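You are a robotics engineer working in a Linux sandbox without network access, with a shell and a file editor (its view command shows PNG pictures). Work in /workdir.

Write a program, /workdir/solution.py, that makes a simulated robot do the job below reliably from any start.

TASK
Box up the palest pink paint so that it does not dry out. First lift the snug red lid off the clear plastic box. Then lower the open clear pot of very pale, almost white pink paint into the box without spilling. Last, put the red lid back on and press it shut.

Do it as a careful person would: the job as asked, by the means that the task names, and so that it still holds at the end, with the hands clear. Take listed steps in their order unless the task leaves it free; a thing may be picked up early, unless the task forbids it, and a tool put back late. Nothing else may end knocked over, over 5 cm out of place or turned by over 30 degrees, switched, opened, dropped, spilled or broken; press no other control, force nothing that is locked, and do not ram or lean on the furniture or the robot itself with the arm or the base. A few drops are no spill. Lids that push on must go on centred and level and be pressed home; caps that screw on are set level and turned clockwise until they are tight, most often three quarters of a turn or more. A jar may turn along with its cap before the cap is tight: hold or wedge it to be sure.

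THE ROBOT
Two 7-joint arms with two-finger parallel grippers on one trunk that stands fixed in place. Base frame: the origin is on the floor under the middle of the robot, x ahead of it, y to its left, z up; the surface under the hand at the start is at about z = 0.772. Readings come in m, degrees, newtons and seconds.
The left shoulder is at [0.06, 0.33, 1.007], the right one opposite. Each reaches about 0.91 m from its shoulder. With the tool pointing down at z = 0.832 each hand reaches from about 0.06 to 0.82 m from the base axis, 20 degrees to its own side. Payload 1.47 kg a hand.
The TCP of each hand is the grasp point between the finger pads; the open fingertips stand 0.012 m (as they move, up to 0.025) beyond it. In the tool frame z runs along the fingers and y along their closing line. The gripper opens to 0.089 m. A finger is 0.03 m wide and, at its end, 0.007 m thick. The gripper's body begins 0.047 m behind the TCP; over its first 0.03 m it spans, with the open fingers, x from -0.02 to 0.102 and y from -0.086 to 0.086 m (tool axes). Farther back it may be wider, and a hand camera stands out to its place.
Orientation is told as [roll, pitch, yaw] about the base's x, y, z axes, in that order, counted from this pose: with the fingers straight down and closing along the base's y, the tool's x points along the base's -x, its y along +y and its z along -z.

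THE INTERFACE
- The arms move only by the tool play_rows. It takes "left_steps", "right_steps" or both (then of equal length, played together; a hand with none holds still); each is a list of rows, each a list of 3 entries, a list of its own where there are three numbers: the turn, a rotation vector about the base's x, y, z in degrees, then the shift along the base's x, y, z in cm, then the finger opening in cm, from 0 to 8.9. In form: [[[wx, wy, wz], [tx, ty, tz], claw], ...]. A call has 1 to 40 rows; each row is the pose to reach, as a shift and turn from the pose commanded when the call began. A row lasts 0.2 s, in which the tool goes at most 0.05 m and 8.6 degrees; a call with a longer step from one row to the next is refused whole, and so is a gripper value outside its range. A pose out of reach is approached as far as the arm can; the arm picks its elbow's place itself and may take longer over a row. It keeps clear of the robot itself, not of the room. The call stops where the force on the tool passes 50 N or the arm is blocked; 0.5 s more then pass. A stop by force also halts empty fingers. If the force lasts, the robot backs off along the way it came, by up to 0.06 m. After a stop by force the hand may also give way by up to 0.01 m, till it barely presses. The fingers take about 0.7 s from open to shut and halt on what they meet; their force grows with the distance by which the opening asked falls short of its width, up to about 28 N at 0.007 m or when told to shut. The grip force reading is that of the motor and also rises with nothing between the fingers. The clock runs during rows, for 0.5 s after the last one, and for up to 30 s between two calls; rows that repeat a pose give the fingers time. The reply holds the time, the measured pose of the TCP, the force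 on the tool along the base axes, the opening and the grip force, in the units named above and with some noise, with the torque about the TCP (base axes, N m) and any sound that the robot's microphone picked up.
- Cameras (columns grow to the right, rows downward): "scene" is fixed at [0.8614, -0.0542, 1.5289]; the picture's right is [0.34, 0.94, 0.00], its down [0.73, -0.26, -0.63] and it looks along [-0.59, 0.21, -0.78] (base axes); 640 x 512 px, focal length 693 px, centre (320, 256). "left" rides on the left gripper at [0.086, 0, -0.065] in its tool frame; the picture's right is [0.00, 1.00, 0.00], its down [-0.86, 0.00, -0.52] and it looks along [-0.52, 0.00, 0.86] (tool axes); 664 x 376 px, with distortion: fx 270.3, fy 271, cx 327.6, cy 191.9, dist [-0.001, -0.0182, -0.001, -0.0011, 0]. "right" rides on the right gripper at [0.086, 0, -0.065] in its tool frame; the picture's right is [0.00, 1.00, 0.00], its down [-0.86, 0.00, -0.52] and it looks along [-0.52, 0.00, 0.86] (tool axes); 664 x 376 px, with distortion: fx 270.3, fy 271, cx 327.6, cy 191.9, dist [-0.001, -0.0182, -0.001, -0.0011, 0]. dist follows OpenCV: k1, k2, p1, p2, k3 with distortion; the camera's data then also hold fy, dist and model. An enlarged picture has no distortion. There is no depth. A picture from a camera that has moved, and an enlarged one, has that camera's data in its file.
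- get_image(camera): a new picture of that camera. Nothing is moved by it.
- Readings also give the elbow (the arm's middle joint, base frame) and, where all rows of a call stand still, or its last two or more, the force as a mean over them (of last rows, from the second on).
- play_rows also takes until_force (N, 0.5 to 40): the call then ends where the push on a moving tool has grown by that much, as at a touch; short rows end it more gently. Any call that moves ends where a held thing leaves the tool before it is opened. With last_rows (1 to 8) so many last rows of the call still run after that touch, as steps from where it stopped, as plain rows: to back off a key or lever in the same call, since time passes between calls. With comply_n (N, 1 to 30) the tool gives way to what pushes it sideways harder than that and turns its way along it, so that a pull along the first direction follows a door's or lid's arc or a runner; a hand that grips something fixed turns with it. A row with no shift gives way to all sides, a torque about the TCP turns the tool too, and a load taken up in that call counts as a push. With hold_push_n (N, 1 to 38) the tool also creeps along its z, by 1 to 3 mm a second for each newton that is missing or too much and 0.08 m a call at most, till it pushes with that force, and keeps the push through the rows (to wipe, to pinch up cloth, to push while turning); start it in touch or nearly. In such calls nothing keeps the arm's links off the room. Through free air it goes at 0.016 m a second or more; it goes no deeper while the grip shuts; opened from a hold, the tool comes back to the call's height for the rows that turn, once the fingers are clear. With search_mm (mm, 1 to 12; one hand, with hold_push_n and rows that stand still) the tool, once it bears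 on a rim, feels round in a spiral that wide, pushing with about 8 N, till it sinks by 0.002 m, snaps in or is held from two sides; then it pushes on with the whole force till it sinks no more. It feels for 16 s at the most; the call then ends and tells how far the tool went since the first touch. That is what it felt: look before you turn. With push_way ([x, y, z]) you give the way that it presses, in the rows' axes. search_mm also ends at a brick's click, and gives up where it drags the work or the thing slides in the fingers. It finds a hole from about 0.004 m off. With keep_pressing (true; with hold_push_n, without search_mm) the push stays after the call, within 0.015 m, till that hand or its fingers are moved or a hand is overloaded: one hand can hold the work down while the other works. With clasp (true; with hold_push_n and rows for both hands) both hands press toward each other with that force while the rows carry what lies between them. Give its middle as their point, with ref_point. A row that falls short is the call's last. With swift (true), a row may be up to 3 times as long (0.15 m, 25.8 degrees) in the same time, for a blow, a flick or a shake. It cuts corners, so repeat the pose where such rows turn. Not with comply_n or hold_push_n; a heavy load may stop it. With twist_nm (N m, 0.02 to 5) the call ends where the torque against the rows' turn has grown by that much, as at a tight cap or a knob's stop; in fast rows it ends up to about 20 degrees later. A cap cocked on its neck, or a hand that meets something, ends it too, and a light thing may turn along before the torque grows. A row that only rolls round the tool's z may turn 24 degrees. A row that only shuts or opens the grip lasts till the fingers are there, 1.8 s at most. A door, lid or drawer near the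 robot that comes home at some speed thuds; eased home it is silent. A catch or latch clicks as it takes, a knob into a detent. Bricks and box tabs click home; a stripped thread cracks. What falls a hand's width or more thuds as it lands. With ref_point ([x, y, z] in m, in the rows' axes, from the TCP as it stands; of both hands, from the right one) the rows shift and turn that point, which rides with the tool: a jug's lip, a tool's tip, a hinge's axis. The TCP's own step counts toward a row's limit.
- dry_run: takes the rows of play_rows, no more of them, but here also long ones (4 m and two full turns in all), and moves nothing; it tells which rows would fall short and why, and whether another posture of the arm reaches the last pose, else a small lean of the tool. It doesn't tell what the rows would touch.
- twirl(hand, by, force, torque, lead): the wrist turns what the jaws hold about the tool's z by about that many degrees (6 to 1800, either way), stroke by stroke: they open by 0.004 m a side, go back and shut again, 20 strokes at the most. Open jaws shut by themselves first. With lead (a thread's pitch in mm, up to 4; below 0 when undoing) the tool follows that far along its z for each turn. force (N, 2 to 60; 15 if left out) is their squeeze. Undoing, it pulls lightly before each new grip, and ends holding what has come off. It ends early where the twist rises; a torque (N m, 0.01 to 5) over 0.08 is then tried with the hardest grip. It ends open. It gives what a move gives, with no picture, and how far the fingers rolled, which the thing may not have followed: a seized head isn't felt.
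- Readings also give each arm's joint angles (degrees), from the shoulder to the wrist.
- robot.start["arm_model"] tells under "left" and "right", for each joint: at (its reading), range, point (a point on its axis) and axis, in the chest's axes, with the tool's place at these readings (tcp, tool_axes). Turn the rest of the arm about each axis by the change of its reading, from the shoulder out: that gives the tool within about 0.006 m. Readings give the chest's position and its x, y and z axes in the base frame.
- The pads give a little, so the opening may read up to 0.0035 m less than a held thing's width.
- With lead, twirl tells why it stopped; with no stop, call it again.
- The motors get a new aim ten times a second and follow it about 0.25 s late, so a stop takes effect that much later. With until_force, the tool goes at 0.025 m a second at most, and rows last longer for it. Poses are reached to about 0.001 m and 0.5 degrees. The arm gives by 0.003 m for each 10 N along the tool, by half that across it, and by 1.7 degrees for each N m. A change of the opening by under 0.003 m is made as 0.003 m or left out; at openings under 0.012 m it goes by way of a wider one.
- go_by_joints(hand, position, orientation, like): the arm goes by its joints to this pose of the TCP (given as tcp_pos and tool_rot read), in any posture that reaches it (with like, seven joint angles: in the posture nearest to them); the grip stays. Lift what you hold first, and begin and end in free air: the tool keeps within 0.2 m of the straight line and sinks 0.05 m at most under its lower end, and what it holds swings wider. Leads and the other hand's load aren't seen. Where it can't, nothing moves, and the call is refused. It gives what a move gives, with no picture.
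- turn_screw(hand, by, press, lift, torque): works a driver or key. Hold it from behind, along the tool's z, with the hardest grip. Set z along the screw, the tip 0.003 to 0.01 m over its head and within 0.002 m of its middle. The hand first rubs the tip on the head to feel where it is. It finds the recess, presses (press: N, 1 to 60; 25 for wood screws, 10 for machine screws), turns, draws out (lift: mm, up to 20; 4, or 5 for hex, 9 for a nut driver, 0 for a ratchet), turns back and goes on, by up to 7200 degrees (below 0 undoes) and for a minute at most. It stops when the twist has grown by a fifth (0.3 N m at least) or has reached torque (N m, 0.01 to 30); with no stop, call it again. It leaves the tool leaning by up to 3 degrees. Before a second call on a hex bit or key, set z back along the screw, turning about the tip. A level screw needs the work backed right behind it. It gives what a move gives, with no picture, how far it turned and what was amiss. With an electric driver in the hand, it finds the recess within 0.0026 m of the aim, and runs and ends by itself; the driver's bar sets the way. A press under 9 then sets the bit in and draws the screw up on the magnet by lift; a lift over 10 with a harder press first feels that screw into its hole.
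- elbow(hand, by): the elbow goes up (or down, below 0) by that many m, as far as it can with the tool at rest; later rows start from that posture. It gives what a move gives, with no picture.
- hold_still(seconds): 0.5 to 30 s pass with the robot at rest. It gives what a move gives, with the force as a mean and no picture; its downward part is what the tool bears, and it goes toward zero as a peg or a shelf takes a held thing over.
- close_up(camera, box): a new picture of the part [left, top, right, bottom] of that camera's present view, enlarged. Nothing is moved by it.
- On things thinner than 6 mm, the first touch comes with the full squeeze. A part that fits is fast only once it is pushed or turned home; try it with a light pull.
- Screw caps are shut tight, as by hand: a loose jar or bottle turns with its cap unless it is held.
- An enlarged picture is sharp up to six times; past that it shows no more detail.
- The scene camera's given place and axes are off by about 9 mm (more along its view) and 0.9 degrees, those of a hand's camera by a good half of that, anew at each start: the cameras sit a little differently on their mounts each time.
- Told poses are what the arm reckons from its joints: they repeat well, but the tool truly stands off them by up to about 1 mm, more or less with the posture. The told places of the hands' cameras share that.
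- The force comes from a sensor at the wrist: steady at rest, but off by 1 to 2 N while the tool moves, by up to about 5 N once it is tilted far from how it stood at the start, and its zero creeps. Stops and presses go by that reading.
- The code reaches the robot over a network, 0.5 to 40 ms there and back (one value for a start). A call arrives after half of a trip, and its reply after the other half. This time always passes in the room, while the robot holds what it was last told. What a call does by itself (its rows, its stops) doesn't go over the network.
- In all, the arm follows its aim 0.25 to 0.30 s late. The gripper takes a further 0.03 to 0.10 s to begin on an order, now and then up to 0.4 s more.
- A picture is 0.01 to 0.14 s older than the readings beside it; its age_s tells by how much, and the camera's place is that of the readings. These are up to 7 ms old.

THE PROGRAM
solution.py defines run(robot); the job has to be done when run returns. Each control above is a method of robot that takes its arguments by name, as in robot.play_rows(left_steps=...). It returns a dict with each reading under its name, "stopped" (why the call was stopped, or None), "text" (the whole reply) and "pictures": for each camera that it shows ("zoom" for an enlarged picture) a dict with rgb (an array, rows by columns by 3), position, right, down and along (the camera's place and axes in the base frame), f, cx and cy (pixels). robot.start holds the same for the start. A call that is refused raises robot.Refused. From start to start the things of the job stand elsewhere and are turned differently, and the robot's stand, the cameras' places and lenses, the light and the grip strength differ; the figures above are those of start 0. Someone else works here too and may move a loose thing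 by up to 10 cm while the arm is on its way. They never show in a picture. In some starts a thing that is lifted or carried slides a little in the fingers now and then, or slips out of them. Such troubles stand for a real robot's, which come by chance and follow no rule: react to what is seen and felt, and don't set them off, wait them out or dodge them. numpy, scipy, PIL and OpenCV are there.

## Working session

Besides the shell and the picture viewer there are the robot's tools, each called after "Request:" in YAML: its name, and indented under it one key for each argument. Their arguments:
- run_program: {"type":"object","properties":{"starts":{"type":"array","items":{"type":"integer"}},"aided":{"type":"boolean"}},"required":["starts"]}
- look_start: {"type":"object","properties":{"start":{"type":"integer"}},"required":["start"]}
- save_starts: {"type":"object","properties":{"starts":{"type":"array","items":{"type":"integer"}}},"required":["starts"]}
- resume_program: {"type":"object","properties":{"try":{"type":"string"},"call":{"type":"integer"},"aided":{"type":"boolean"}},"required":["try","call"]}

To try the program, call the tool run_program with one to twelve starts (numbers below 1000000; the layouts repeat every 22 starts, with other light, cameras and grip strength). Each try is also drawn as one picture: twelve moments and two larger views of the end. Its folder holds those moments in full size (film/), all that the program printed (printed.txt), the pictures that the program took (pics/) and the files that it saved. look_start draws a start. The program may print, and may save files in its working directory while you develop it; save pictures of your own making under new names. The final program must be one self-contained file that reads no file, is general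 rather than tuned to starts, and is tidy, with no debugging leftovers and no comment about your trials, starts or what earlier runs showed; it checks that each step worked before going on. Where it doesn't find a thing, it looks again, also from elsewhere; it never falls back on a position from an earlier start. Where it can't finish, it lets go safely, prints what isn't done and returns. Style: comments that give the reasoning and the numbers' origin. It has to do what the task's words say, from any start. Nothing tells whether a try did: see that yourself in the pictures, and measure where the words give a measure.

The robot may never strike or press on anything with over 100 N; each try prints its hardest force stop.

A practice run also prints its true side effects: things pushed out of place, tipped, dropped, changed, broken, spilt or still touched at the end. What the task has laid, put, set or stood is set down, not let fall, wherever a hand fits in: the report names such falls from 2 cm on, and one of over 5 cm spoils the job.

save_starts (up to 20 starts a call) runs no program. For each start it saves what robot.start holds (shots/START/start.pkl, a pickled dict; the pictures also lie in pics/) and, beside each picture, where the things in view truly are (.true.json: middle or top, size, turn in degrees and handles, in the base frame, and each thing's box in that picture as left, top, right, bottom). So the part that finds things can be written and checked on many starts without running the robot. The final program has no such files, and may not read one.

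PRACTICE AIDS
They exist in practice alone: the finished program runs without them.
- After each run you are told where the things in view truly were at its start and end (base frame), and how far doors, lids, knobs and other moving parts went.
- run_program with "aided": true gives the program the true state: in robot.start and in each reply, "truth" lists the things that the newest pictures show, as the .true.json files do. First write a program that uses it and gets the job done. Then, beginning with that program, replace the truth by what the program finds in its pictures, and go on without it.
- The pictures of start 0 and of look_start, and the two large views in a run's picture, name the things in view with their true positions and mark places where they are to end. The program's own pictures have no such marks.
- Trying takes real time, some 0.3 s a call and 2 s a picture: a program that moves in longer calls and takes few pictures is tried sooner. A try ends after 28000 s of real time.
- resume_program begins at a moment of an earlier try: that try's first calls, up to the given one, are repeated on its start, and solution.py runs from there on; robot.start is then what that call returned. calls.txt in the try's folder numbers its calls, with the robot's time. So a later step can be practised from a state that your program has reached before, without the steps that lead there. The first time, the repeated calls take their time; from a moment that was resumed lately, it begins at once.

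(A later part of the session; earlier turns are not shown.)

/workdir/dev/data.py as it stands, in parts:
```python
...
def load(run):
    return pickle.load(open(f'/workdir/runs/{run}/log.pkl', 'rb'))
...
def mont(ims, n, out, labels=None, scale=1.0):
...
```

```bash
cd /workdir && ls && ls dev && cat dev/lib2.py && cat dev/e16.py
```

```text
crop.py
dev
last.sh
mk.sh
mont.py
pics
runs
shots
solution.py
start0
summ.py
tile.py
data.py
e1.py
e10.py
e11.py
e12.py
e13.py
e14.py
e15.py
e16.py
e2.py
e3.py
e4.py
e5.py
e6.py
e7.py
e8.py
e9.py
learn_lid.py
lib.py
lib2.py
vis0.py
import numpy as np, cv2, time, pickle
from scipy.spatial.transform import Rotation as Rot
R0 = np.diag([-1., 1., -1.])
UP = np.array([0, 0, 1.])
def rot(rpy): return Rot.from_euler('xyz', rpy, degrees=True).as_matrix() @ R0
def Rz(a): return Rot.from_euler('z', a, degrees=True).as_matrix()
POT = 'pot of pale pink paint'
class Truth:
    def __init__(s, robot):
        s.r = robot; s.k = {}; s.log = []; s.last = robot.start; s.up(robot.start, 'start')
    held = None
    def up(s, rep, tag, hand=None):
        if 'left_tcp_pos' in rep: s.last = rep
        for t in rep.get('truth') or []:
            n = t['name']
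            if n in ('lid', 'odds box', POT):
                o = s.k.get(n)
                if n == s.held and hand is not None:
                    rel = rot(hand.read('tool_rot')).T @ (np.array(t['centre']) - hand.read('tcp_pos'))
                    print('      rel', n[:3], np.round(1000 * rel).astype(int), round((t['yaw'] - hand.read('tool_rot')[2] + 90) % 180 - 90), t['tilt'], 'z', t['centre'][2], 'w', hand.read('gripper_width'), s.last['time_s'])
                elif o is not None and (np.linalg.norm(np.array(o['centre']) - t['centre']) > 0.0025 or abs(o['yaw'] - t['yaw']) > 1 or abs(o['tilt'] - t['tilt']) > 1):
                    print('   *', tag, n[:4], t['centre'], t['yaw'], t['tilt'], 't', s.last['time_s'])
                s.k[n] = t
    def look(s, h, tag):
        rep = s.r.get_image(camera=h); s.up(rep, tag)
        s.log.append(dict(tag=tag, cam=h, pic=rep['pictures'][h], truth=rep.get('truth'), known=dict(s.k), rd={k: v for k, v in s.last.items() if k not in ('pictures', 'truth')}))
    def c(s, n): return np.array(s.k[n]['centre'][:2] + [0.])
    def yaw(s, n): return s.k[n]['yaw']
class Hand:
    def __init__(s, robot, name, t):
        s.r, s.name, s.t = robot, name, t; s.side = 1 if name == 'left' else -1; s.claw = 8.9; s.sync()
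    def read(s, key): return np.array(s.t.last[s.name + '_' + key])
    def sync(s):
        s.pos = s.read('tcp_pos'); s.rpy = s.read('tool_rot'); s.rpy[2] = s.unwrap(s.rpy[2])
    def unwrap(s, yaw): return s.side * ((s.side * yaw + 50) % 360 - 50)
    def rows(s, path, step, turn):
        p, a = s.pos, s.rpy; out = []
        for q, b in path:
            b = np.array([b[0], b[1], s.unwrap(b[2])], float)
            n = max(1, int(np.ceil(max(np.linalg.norm(q - p) / step, np.linalg.norm(b - a) / turn))))
            for k in range(1, n + 1): out.append((p + (q - p) * k / n, a + (b - a) * k / n))
            p, a = q, b
        return out
    def enc(s, poses):
        p0, Ra = s.pos, rot(s.rpy)
        return [[list(Rot.from_matrix(rot(a) @ Ra.T).as_rotvec(degrees=True)), list(100 * (p - p0)), s.claw] for p, a in poses]
    def go(s, pos=None, rpy=None, claw=None, step=0.04, turn=7.5, hold=0, tag='.', chunk=40, **kw):
        pos = s.pos if pos is None else np.array(pos, float); rpy = s.rpy if rpy is None else rpy
        if claw is not None: s.claw = claw
        poses = s.rows([(pos, rpy)], step, turn); poses += poses[-1:] * hold
        n = int(np.ceil(len(poses) / max(1, np.ceil(len(poses) / chunk), np.ceil(abs(poses[-1][1][2] - s.rpy[2]) / 150))))
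        for k in range(0, len(poses), n):
            r = s.play(s.enc(poses[k:k + n]), tag, **kw)
            short = [v for k_, v in r.items() if 'reach' in k_]
            if short: print('   SHORT', tag, s.name, s.read('tcp_pos'), short, s.read('joint angles'))
            if r['stopped'] or short: s.sync(); break
            s.pos, s.rpy = poses[k:k + n][-1]
        return r
    def by(s, d, **kw): return s.go(s.pos + d, **kw)
    def grip(s, claw, tag='.'): return s.go(claw=claw, hold=1, tag=tag)
    def play(s, rows, tag, **kw):
        r = s.r.play_rows(**{s.name + '_steps': rows}, **kw); s.t.up(r, tag, s); h = s.name
        if not tag.startswith('.') or r['stopped']:
            print(tag, h[0], r['time_s'], r[h + '_tcp_pos'], r[h + '_tool_rot'], 'F', r[h + '_ft_force'], 'w', r[h + '_gripper_width'], (r['stopped'] or '')[:60][30:], r.get('heard', ''))
        return r
    def can(s, path):
        r = s.r.dry_run(**{s.name + '_steps': s.enc(s.rows(path, 0.3, 45))})
        return 'every row is in reach' in r
    def joints(s, pos, rpy, like):
        try:
            r = s.r.go_by_joints(hand=s.name, position=list(map(float, pos)), orientation=list(map(float, rpy)), like=like); s.t.up(r, 'joints'); s.sync()
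            print('joints', s.name, r['time_s'], s.read('joint angles'))
        except s.r.Refused as e: print('REFUSED', e); s.go(pos, rpy)
def run(robot):
    t = Truth(robot)
    try: job(robot, t)
    finally:
        pickle.dump(t.log, open('log.pkl', 'wb')); print(' ' * 2500)
def job(robot, t):
    c = t.c('lid'); p = t.c(POT)
    s = 1 if np.hypot(p[0] - .06, p[1] - .33) < np.hypot(p[0] - .06, p[1] + .33) else -1
    W, H = [Hand(robot, n, t) for n in ('left', 'right')[::s]]
    print('W', W.name, c, p); c0 = c
    W.joints([0.52, s * 0.30, 1.05], [0, 0, 0], [20, 20, -20, 90, 5, 70, -150])
    H.joints(c + UP * 1.0 - [0.03, 0, 0], [0, 0, 0], [45, 20, -15, 90, 5, 70, -150])
    for a in (0, 90, 180):
        H.go(t.c('lid') + UP * 1.0 - [0.03, 0, 0], [0, 0, -s * a], tag='.Hcal%d' % a); t.look(H.name, 'Hcal%d' % a)
    for k in range(4):
        c = t.c('lid'); ya = t.yaw('lid'); M = Rz(ya); A = [0, 68, 180 + ya]
        H.go(c + M @ [-0.12, 0, 0.92], A, tag='.prehold'); t.look(H.name, 'prehold_hi')
        if np.linalg.norm(t.c('lid') - c) > 0.003: continue
        H.go(c + M @ [-0.112, 0, 0.818], A, tag='.prehold2'); t.look(H.name, 'prehold')
        if np.linalg.norm(t.c('lid') - c) < 0.003: break
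    H.go(c + M @ [-0.060, 0, 0.799], A, step=0.01, until_force=4, tag='.in')
    H.grip(0, 'hold'); t.look(H.name, 'held')
    c = t.c('lid'); ya = t.yaw('lid'); M = Rz(ya)
    if np.linalg.norm(c - c0) > 0.02:
        H.go(H.pos + c0 - c, A, step=0.01, tag='slide'); t.look(H.name, 'held')
        c = t.c('lid'); ya = t.yaw('lid'); M = Rz(ya)
    for a in (0, 90, 180):
        W.go(c + UP * 1.0 + [-0.01, s * 0.06, 0], [0, 0, s * a], tag='.Wcal%d' % a); t.look(W.name, 'Wcal%d' % a)
    B = [0, 0, 180 + ya]; q = c + M @ [-0.03, s * 0.043, 0]
    W.go(q + UP * 0.92, B, claw=2.4, tag='.Whover'); t.look(W.name, 'Whover')
    W.go(q + UP * 0.870, B, tag='.Wdown')
    W.by([0, 0, -0.016], step=0.002, until_force=2.5, tag='touch')
    W.grip(0, 'pinch')
    z0 = W.pos[2]; h0 = H.pos
    H.by([0, 0, -0.004], step=0.002, hold=2, tag='preload')
    for k in range(8):
        r = W.by(UP * 0.003, hold=1, tag='.')
        print('   pull', k, r[W.name + '_ft_force'], r[H.name + '_ft_force'], t.k['odds box']['centre'], t.k['odds box']['tilt'], r.get('heard', ''))
        if 'pop' in r['text']: break
    t.held = 'lid'
    W.go(W.pos * [1, 1, 0] + UP * (z0 + 0.024), B, step=0.005, tag='pulled')
    t.held = None; H.go(h0); t.held = 'lid'; t.look(H.name, 'pulledH')
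    p = t.c(POT); side = -1 if p[1] > c[1] else 1
    park = c + [0.0, side * 0.135, 0]; q = park + [-0.03, s * 0.043, 0]
    for (z, step) in ((z0 + 0.024, 0.015), (0.824, 0.015)):
        r = W.go(q + UP * z, [0, 3.3, 180], step=step, chunk=3, tag='.side')
        if r['stopped']: break
    else: W.by([0, 0, -0.016], step=0.002, until_force=2, tag='parked')
    t.held = None
    W.grip(2.2); W.by([0, 0, 0.02], step=0.01)
    W.go(W.pos * [1, 1, 0] + UP * 0.9, claw=8.9); t.look(H.name, 'openH')
    for k in range(4):
        p = t.c(POT); d = p - t.c('odds box')
        ga = 90 if abs(d[1]) > 0.09 and d[0] < 0.13 else 180
        if k == 0: W.go(p + [-0.06, 0, 0.97], [0, 0, s * 90], tag='.potlook'); t.look(W.name, 'pot90')
        p = t.c(POT)
        for pitch in (0, 15, 25, 35):
            G = [0, pitch, s * ga]
            if W.can([(p + UP * 0.93, G), (p + UP * 0.805, G)]): break
        print('grasp', G)
        W.go(p + UP * 0.93, G, tag='.pothover'); t.look(W.name, 'pothover')
        if np.linalg.norm(t.c(POT) - p) > 0.003: continue
        W.go(p + UP * 0.865, G, tag='.potlow'); t.look(W.name, 'potlow')
        if np.linalg.norm(t.c(POT) - p) < 0.003: break
    W.go(p + UP * 0.805, G, step=0.01, until_force=4, tag='.potdown')
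    t.held = POT
    W.grip(0, 'potgrip'); t.look(W.name, 'potgrip')
    c = t.c('odds box'); ya = t.yaw('odds box'); M = Rz(ya); G2 = [0, pitch, s * 90 + ya]; q = c + M @ [0.012, 0, 0]
    r = W.go(p + UP * 0.877, G, step=0.01, chunk=3, tag='.potlift')
    if not r['stopped']: r = W.go(q + UP * 0.877, G2, step=0.01, turn=4, chunk=4, tag='.potover')
    t.look(W.name, 'potover'); t.look(H.name, 'potoverH')
    if r['stopped']: print('POT LOST', t.k[POT]); t.look('scene', 'lost'); return
    W.go(q + UP * 0.80, G2, step=0.004, until_force=3, tag='potin')
    t.held = None
    W.grip(8.2)
    W.go(q + UP * 0.87, G2, step=0.02, tag='.potup')
    W.go(q + UP * 0.96, G2, tag='.potup'); t.look(W.name, 'filled90'); t.look(H.name, 'filledH')
    for attempt in range(3):
        for k in range(4):
            l = t.c('lid'); ya = (t.yaw('lid') + 90) % 180 - 90; M = Rz(ya); tilt = t.k['lid']['tilt']
            sd = s if abs(l[1] - c[1]) > 0.125 or abs(l[1] - c[1]) < 0.03 else np.sign(l[1] - c[1])
            zl = t.k['lid']['centre'][2] + 0.0305
            B = [0, 3.3 if zl < 0.83 else 0, 180 + ya]; q = l + M @ [0, sd * 0.043, 0]
            W.go(l + [-0.04, s * 0.04, 0.94], [0, 0, 180], claw=2.4, tag='.lidlook'); t.look(W.name, 'lidlook')
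            if np.linalg.norm(t.c('lid') - l) > 0.003: continue
            W.go(q + UP * (zl + 0.05), B, tag='.lidhover'); t.look(W.name, 'lidhover')
            if np.linalg.norm(t.c('lid') - l) < 0.003: break
        W.go(q + UP * (zl + 0.009), B, tag='.')
        W.by([0, 0, -0.016], step=0.002, until_force=2, tag='touch2')
        t.held = 'lid'
        W.grip(0, 'pinch2')
        if W.read('gripper_width') < 0.005: t.held = None; W.grip(2.4); W.by(UP * 0.06); continue
        r = W.go(q + UP * 0.885, B, step=0.01, chunk=3, tag='.lift2')
        c = t.c('odds box'); ya = t.yaw('odds box'); M = Rz(ya); B = [0, 0, 180 + ya]; q = c + M @ [0, sd * 0.043, 0]
        if not r['stopped']: r = W.go(q + UP * 0.885, B, step=0.015, chunk=3, tag='.back')
        if r['stopped']: t.held = None; W.by(UP * 0.03, claw=2.4); t.look('scene', 'lost'); continue
        t.look(H.name, 'hoverH'); t.look(W.name, 'hoverW')
        for k in range(2):
            d = t.c('odds box') - t.c('lid'); q = q + d
            W.go(q + UP * (z0 + (0.016, 0.010)[k]), B, step=0.003, tag='.low'); t.look(H.name, 'lowH')
        t.held = None
        W.grip(2.2); W.by([0, 0, 0.014]); t.look(H.name, 'released')
        W.go(c + UP * 0.880, B, claw=0, hold=3)
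        W.by([0, 0, -0.025], step=0.001, until_force=2.5, tag='centre')
        if W.pos[2] > 0.863:
            print('MISSED', t.k['lid'], t.k['odds box']['centre']); W.by(UP * 0.03); t.look(H.name, 'missed'); continue
        W.by([0, 0, -0.016], step=0.001, until_force=30, tag='press')
        W.go(c + UP * 0.9, B); t.look(H.name, 'pressed'); break
    W.go(c + [-0.05, s * 0.25, 1.0], B)
    H.grip(8.9)
    M = Rz(t.yaw('odds box'))
    H.go(c + M @ [-0.112, 0, 0.818], A, step=0.02, tag='.out')
    H.go(c + M @ [-0.12, 0, 0.95], A, tag='.up'); t.look(H.name, 'end')
    print('END', t.k['lid']['centre'], t.k['odds box']['centre'], t.k[POT]['centre'])
```

```bash
cd /workdir && cat dev/vis0.py && cat dev/data.py && cat dev/learn_lid.py && cat mk.sh last.sh && ls tries 2>/dev/null | tail -30
```

```text
import numpy as np, cv2
from scipy.optimize import least_squares
from scipy.ndimage import map_coordinates, gaussian_filter1d
from scipy.spatial.transform import Rotation as Rot

def rounded_ring(half_x, half_y, radius, z, per_corner=7):
    out = []
    for k, (sx, sy) in enumerate(((1, 1), (-1, 1), (-1, -1), (1, -1))):
        a = np.radians(90 * k + np.linspace(0, 90, per_corner))
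        out.append(np.c_[sx * (half_x - radius) + radius * np.cos(a), sy * (half_y - radius) + radius * np.sin(a), np.full(per_corner, z)])
    return np.vstack(out)

class View:
    def __init__(s, pic, name):
        s.pic, s.name = pic, name
        s.rgb = pic['rgb'].astype(np.float32)
        s.axes = np.column_stack([pic['right'], pic['down'], pic['along']]); s.pos = np.array(pic['position'], float)
        s.f = np.array([pic['f'], pic.get('fy', pic['f'])]); s.c = np.array([pic['cx'], pic['cy']])
        s.dist = np.array(pic.get('dist', np.zeros(5)), float)
        s.red = s.rgb[..., 0] - 0.5 * (s.rgb[..., 1] + s.rgb[..., 2]); s.white = s.rgb.min(2)
    def cam(s, err):
        return s.pos + s.axes @ err[:3], s.axes @ Rot.from_rotvec(err[3:]).as_matrix()
    def ideal(s, P, err):
        p, R = s.cam(err); d = (P - p) @ R
        return d[..., :2] / np.maximum(d[..., 2:], 0.01)
    def pixels(s, n):
        k1, k2, p1, p2, k3 = s.dist; x, y = n[..., 0], n[..., 1]; r2 = np.minimum(x * x + y * y, 2.5)
        g = 1 + r2 * (k1 + r2 * (k2 + r2 * k3))
        return np.stack([x * g + 2 * p1 * x * y + p2 * (r2 + 2 * x * x), y * g + p1 * (r2 + 2 * y * y) + 2 * p2 * x * y], -1) * s.f + s.c - OFF
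    def project(s, P, err): return s.pixels(s.ideal(P, err))
OFF = 0.5
def place(pts, pose): return pts @ Rot.from_euler('xyz', pose[3:]).as_matrix().T + pose[:3]

def outline(v, pts, pose, err, n=160):
    """returns (i, j, w) so that the silhouette samples are pts[i]*(1-w)+pts[j]*w"""
    u = v.ideal(place(pts, pose), err)
    i = cv2.convexHull(u.astype(np.float32), returnPoints=False)[:, 0]; j = np.roll(i, -1)
    L = np.linalg.norm(pts[j] - pts[i], axis=1); S = np.r_[0, np.cumsum(L)]
    t = (np.arange(n) + 0.5) / n * S[-1]; k = np.searchsorted(S, t) - 1
    return i[k], j[k], ((t - S[k]) / L[k])[:, None]

def edges(v, img, pts, pose, err, reach, least, n=160):
    i, j, w = outline(v, pts, pose, err, n)
    P = pts[i] * (1 - w) + pts[j] * w
    u = v.project(place(P, pose), err); t = v.project(place(P + 0.01 * (pts[j] - pts[i]), pose), err) - u
    t /= np.linalg.norm(t, axis=1, keepdims=True) + 1e-12; nrm = np.c_[t[:, 1], -t[:, 0]]
    r = np.arange(-reach - 3, reach + 3.01, 0.5)
    q = u[:, None, None] + nrm[:, None, None] * r[None, :, None, None] + t[:, None, None] * np.array([-1.5, 0, 1.5])[None, None, :, None]
    prof = map_coordinates(img, [q[..., 1], q[..., 0]], order=1, mode='nearest').mean(2)
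    g = -gaussian_filter1d(prof, 2, axis=1, order=1, mode='nearest') * 2
    k = np.argmax(g[:, 6:-6], 1) + 6; a = np.arange(n)
    g0, g1, g2 = g[a, k - 1], g[a, k], g[a, k + 1]
    off = r[k] + 0.5 * np.clip(0.5 * (g0 - g2) / np.minimum(g0 - 2 * g1 + g2, -1e-6), -1, 1)
    e = u + nrm * off[:, None]; H, W = img.shape
    ok = (g1 > least) & (g1 >= g0) & (g1 >= g2) & (e[:, 0] > 3) & (e[:, 0] < W - 4) & (e[:, 1] > 3) & (e[:, 1] < H - 4)
    return i[ok], j[ok], w[ok], e[ok], nrm[ok], P[ok], off[ok]
import pickle, glob, numpy as np, cv2
def load(run):
    return pickle.load(open(f'/workdir/runs/{run}/log.pkl', 'rb'))
RUNS = ['018_start%d' % s for s in (1, 2, 3, 5, 6, 7, 9, 12, 13, 14, 15, 16)] + ['017_start0', '017_start20']
def mont(ims, n, out, labels=None, scale=1.0):
    T = []
    for k, i in enumerate(ims):
        i = np.ascontiguousarray(i[:, :, ::-1]) if i.ndim == 3 else cv2.cvtColor(i, cv2.COLOR_GRAY2BGR)
        if scale != 1: i = cv2.resize(i, None, fx=scale, fy=scale, interpolation=cv2.INTER_AREA if scale < 1 else cv2.INTER_CUBIC)
        if labels: cv2.putText(i, str(labels[k]), (4, 14), 0, .5, (0, 255, 255), 1)
        T.append(i)
    H = max(t.shape[0] for t in T); W = max(t.shape[1] for t in T)
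    T = [cv2.copyMakeBorder(t, 0, H - t.shape[0], 0, W - t.shape[1], 0) for t in T]
    while len(T) % n: T.append(np.zeros_like(T[0]))
    cv2.imwrite(out, np.vstack([np.hstack(T[k:k + n]) for k in range(0, len(T), n)]))
import sys; sys.path.insert(0,'/workdir/dev')
from data import *; from vis0 import *
import vis0
from scipy.sparse import lil_matrix
def lid(p):
    a,b,r,rh,rv,top,bot=p
    rings=[rounded_ring(a,b,r,bot)]
    for th in np.radians([0,22.5,45,67.5,90]):
        ins=rh*(1-np.cos(th)); rings.append(rounded_ring(a-ins,b-ins,r-ins,top-rv+rv*np.sin(th)))
    return np.vstack(rings)
p=np.array([.085,.049,.025,.004,.004,.0085,-.0085])
G=[]  # groups (one camera in one run)
for r in RUNS[:12]:
    L=load(r); d={}
    for e in L: d.setdefault(e['tag'],e)
    c=np.array(L[0]['known']['lid']['centre'][:2]+[0.8315,0,0,0])
    G.append(dict(run=r,c=c,V=[View(d[t]['pic'],t) for t in ('Hcal0','Hcal90','Hcal180','prehold_hi','prehold','held')],err=np.zeros(6),d=np.zeros(3)))
def pose(g,v,d): return g['c']+(np.r_[d[0],d[1],0,0,0,d[2]] if v.name=='held' else 0)
for it,reach in enumerate((20,12,6,4,3,2,2)):
    pts=lid(p)
    for g in G:
        g['E']=[]
        for v in g['V']:
            if it<2 and v.name in('held',): g['E'].append(None); continue
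            i,j,w,e,n,P,off=edges(v,v.red,pts,pose(g,v,g['d']),g['err'],reach*(2 if v.name in('held','prehold') and it<4 else 1),6)
            k=~((P[:,2]<0.003)&(abs(P[:,1])<0.033))
            g['E'].append((i[k],j[k],w[k],e[k],n[k]))
    def resg(g,pts,x):
        out=[]
        for v,E in zip(g['V'],g['E']):
            if E is None: continue
            i,j,w,e,n=E; out.append(((v.project(place(pts[i]*(1-w)+pts[j]*w,pose(g,v,x[6:])),x[:6])-e)*n).sum(1))
        return out
    def prior(x): return x/np.r_[[.005]*3,[.009]*3,.001,.001,.01]
    for g in G:
        x=least_squares(lambda x:np.r_[np.concatenate(resg(g,pts,x)),prior(x)],np.r_[g['err'],g['d']],loss='cauchy',f_scale=max(.4,reach/5),x_scale=.001).x
        g['err'],g['d']=x[:6],x[6:]
    if it>=3:
        def f(x):
            pts=lid(np.r_[x[:5],p[5:]]); return np.concatenate([np.r_[np.concatenate(resg(g,pts,x[5+9*k:14+9*k])),prior(x[5+9*k:14+9*k])] for k,g in enumerate(G)])
        x0=np.r_[p[:5],np.concatenate([np.r_[g['err'],g['d']] for g in G])]
        ns=[sum(len(E[0]) for E in g['E'])+9 for g in G]; S=lil_matrix((sum(ns),len(x0)),dtype=int); S[:,:5]=1; o=0
        for k,n_ in enumerate(ns): S[o:o+n_,5+9*k:14+9*k]=1; o+=n_
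        x=least_squares(f,x0,loss='cauchy',f_scale=.4,x_scale=.001,jac_sparsity=S,max_nfev=25).x
        p[:5]=x[:5]
        for k,g in enumerate(G): g['err'],g['d']=x[5+9*k:11+9*k],x[11+9*k:14+9*k]
        print(it,np.round(p*1000,2))
pts=lid(p)
for g in G:
    R=resg(g,pts,np.r_[g['err'],g['d']])
    print(g['run'],np.round(g['err'][:3]*1000,1),np.round(np.degrees(g['err'][3:]),2),np.round(g['d']*1000,1),[(len(r),round(float(np.median(r)),2),round(float(np.median(abs(r))),2)) for r in R])
print('mean',np.mean([g['err'] for g in G],0)*1000,np.std([g['err'] for g in G],0)*1000)
pickle.dump({g['run']:(g['err'],g['d']) for g in G},open('/tmp/errH.pkl','wb'))
#!/bin/bash
cat /workdir/dev/lib2.py /workdir/dev/$1.py > /workdir/solution.py
d=$(ls -d /workdir/runs/* | tail -1); echo $d; grep -v '^\. ' $d/printed.txt | cut -c1-${1:-200}; ls $d/pics | grep png | tr '\n' ' '; cp $d/film.png /tmp/film.png
```

View /workdir/start0/pics/000_scene.png

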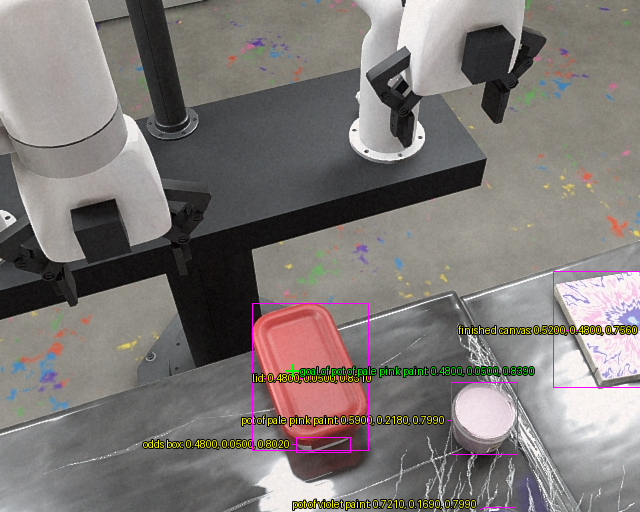

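```bash
cd /workdir && python3 - <<'E'
import sys; sys.path.insert(0,'dev')
from data import *
L=load('018_start3')
print([ (e['tag'],e['cam'][0],e['pic'].get('age_s')) for e in L])
mont([e['pic']['rgb'] for e in L],5,'/tmp/m.png',[e['tag'] for e in L],0.55)
E
ls runs | tail -30; cat shots/3/pics/*scene*.true.json | head -c 2500
```

```text
[('Hcal0', 'l', 0.077), ('Hcal90', 'l', 0.086), ('Hcal180', 'l', 0.085), ('prehold_hi', 'l', 0.093), ('prehold', 'l', 0.088), ('held', 'l', 0.09), ('Wcal0', 'r', 0.082), ('Wcal90', 'r', 0.068), ('Wcal180', 'r', 0.066), ('Whover', 'r', 0.072), ('pulledH', 'l', 0.076), ('openH', 'l', 0.063), ('pot90', 'r', 0.081), ('pothover', 'r', 0.078), ('potlow', 'r', 0.066), ('potgrip', 'r', 0.063), ('potover', 'r', 0.064), ('potoverH', 'l', 0.066), ('filled90', 'r', 0.076), ('filledH', 'l', 0.077), ('lidlook', 'r', 0.071), ('lidhover', 'r', 0.084), ('hoverH', 'l', 0.083), ('hoverW', 'r', 0.088), ('lowH', 'l', 0.075), ('lowH', 'l', 0.07), ('released', 'l', 0.084), ('pressed', 'l', 0.064), ('end', 'l', 0.063)]
004_start4
005_start4
006_start4
007_start4
008_start4
009_start4
010_start4
011_start4
012_start4
013_start4
014_start4
015_start0
015_start1
015_start20
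016_start4
017_start0
017_start1
017_start20
018_start1
018_start12
018_start13
018_start14
018_start15
018_start16
018_start2
018_start3
018_start5
018_start6
018_start7
018_start9
{"time_s": 0.0, "things": [{"name": "odds box", "centre": [0.58, 0.0, 0.802], "size": [0.162, 0.09, 0.061], "yaw": 0.0, "tilt": 0, "foot_top_z": [0.772, 0.833], "box": [176, 427, 301, 490]}, {"name": "pot of pale pink paint", "centre": [0.635, -0.114, 0.799], "size": [0.068, 0.068, 0.054], "yaw": -95.0, "tilt": 0, "foot_top_z": [0.772, 0.826], "box": [124, 351, 184, 418]}, {"name": "lid", "centre": [0.58, 0.0, 0.831], "size": [0.17, 0.098, 0.017], "yaw": 0.0, "tilt": 0, "foot_top_z": [0.823, 0.84], "box": [150, 363, 310, 474]}]}
```

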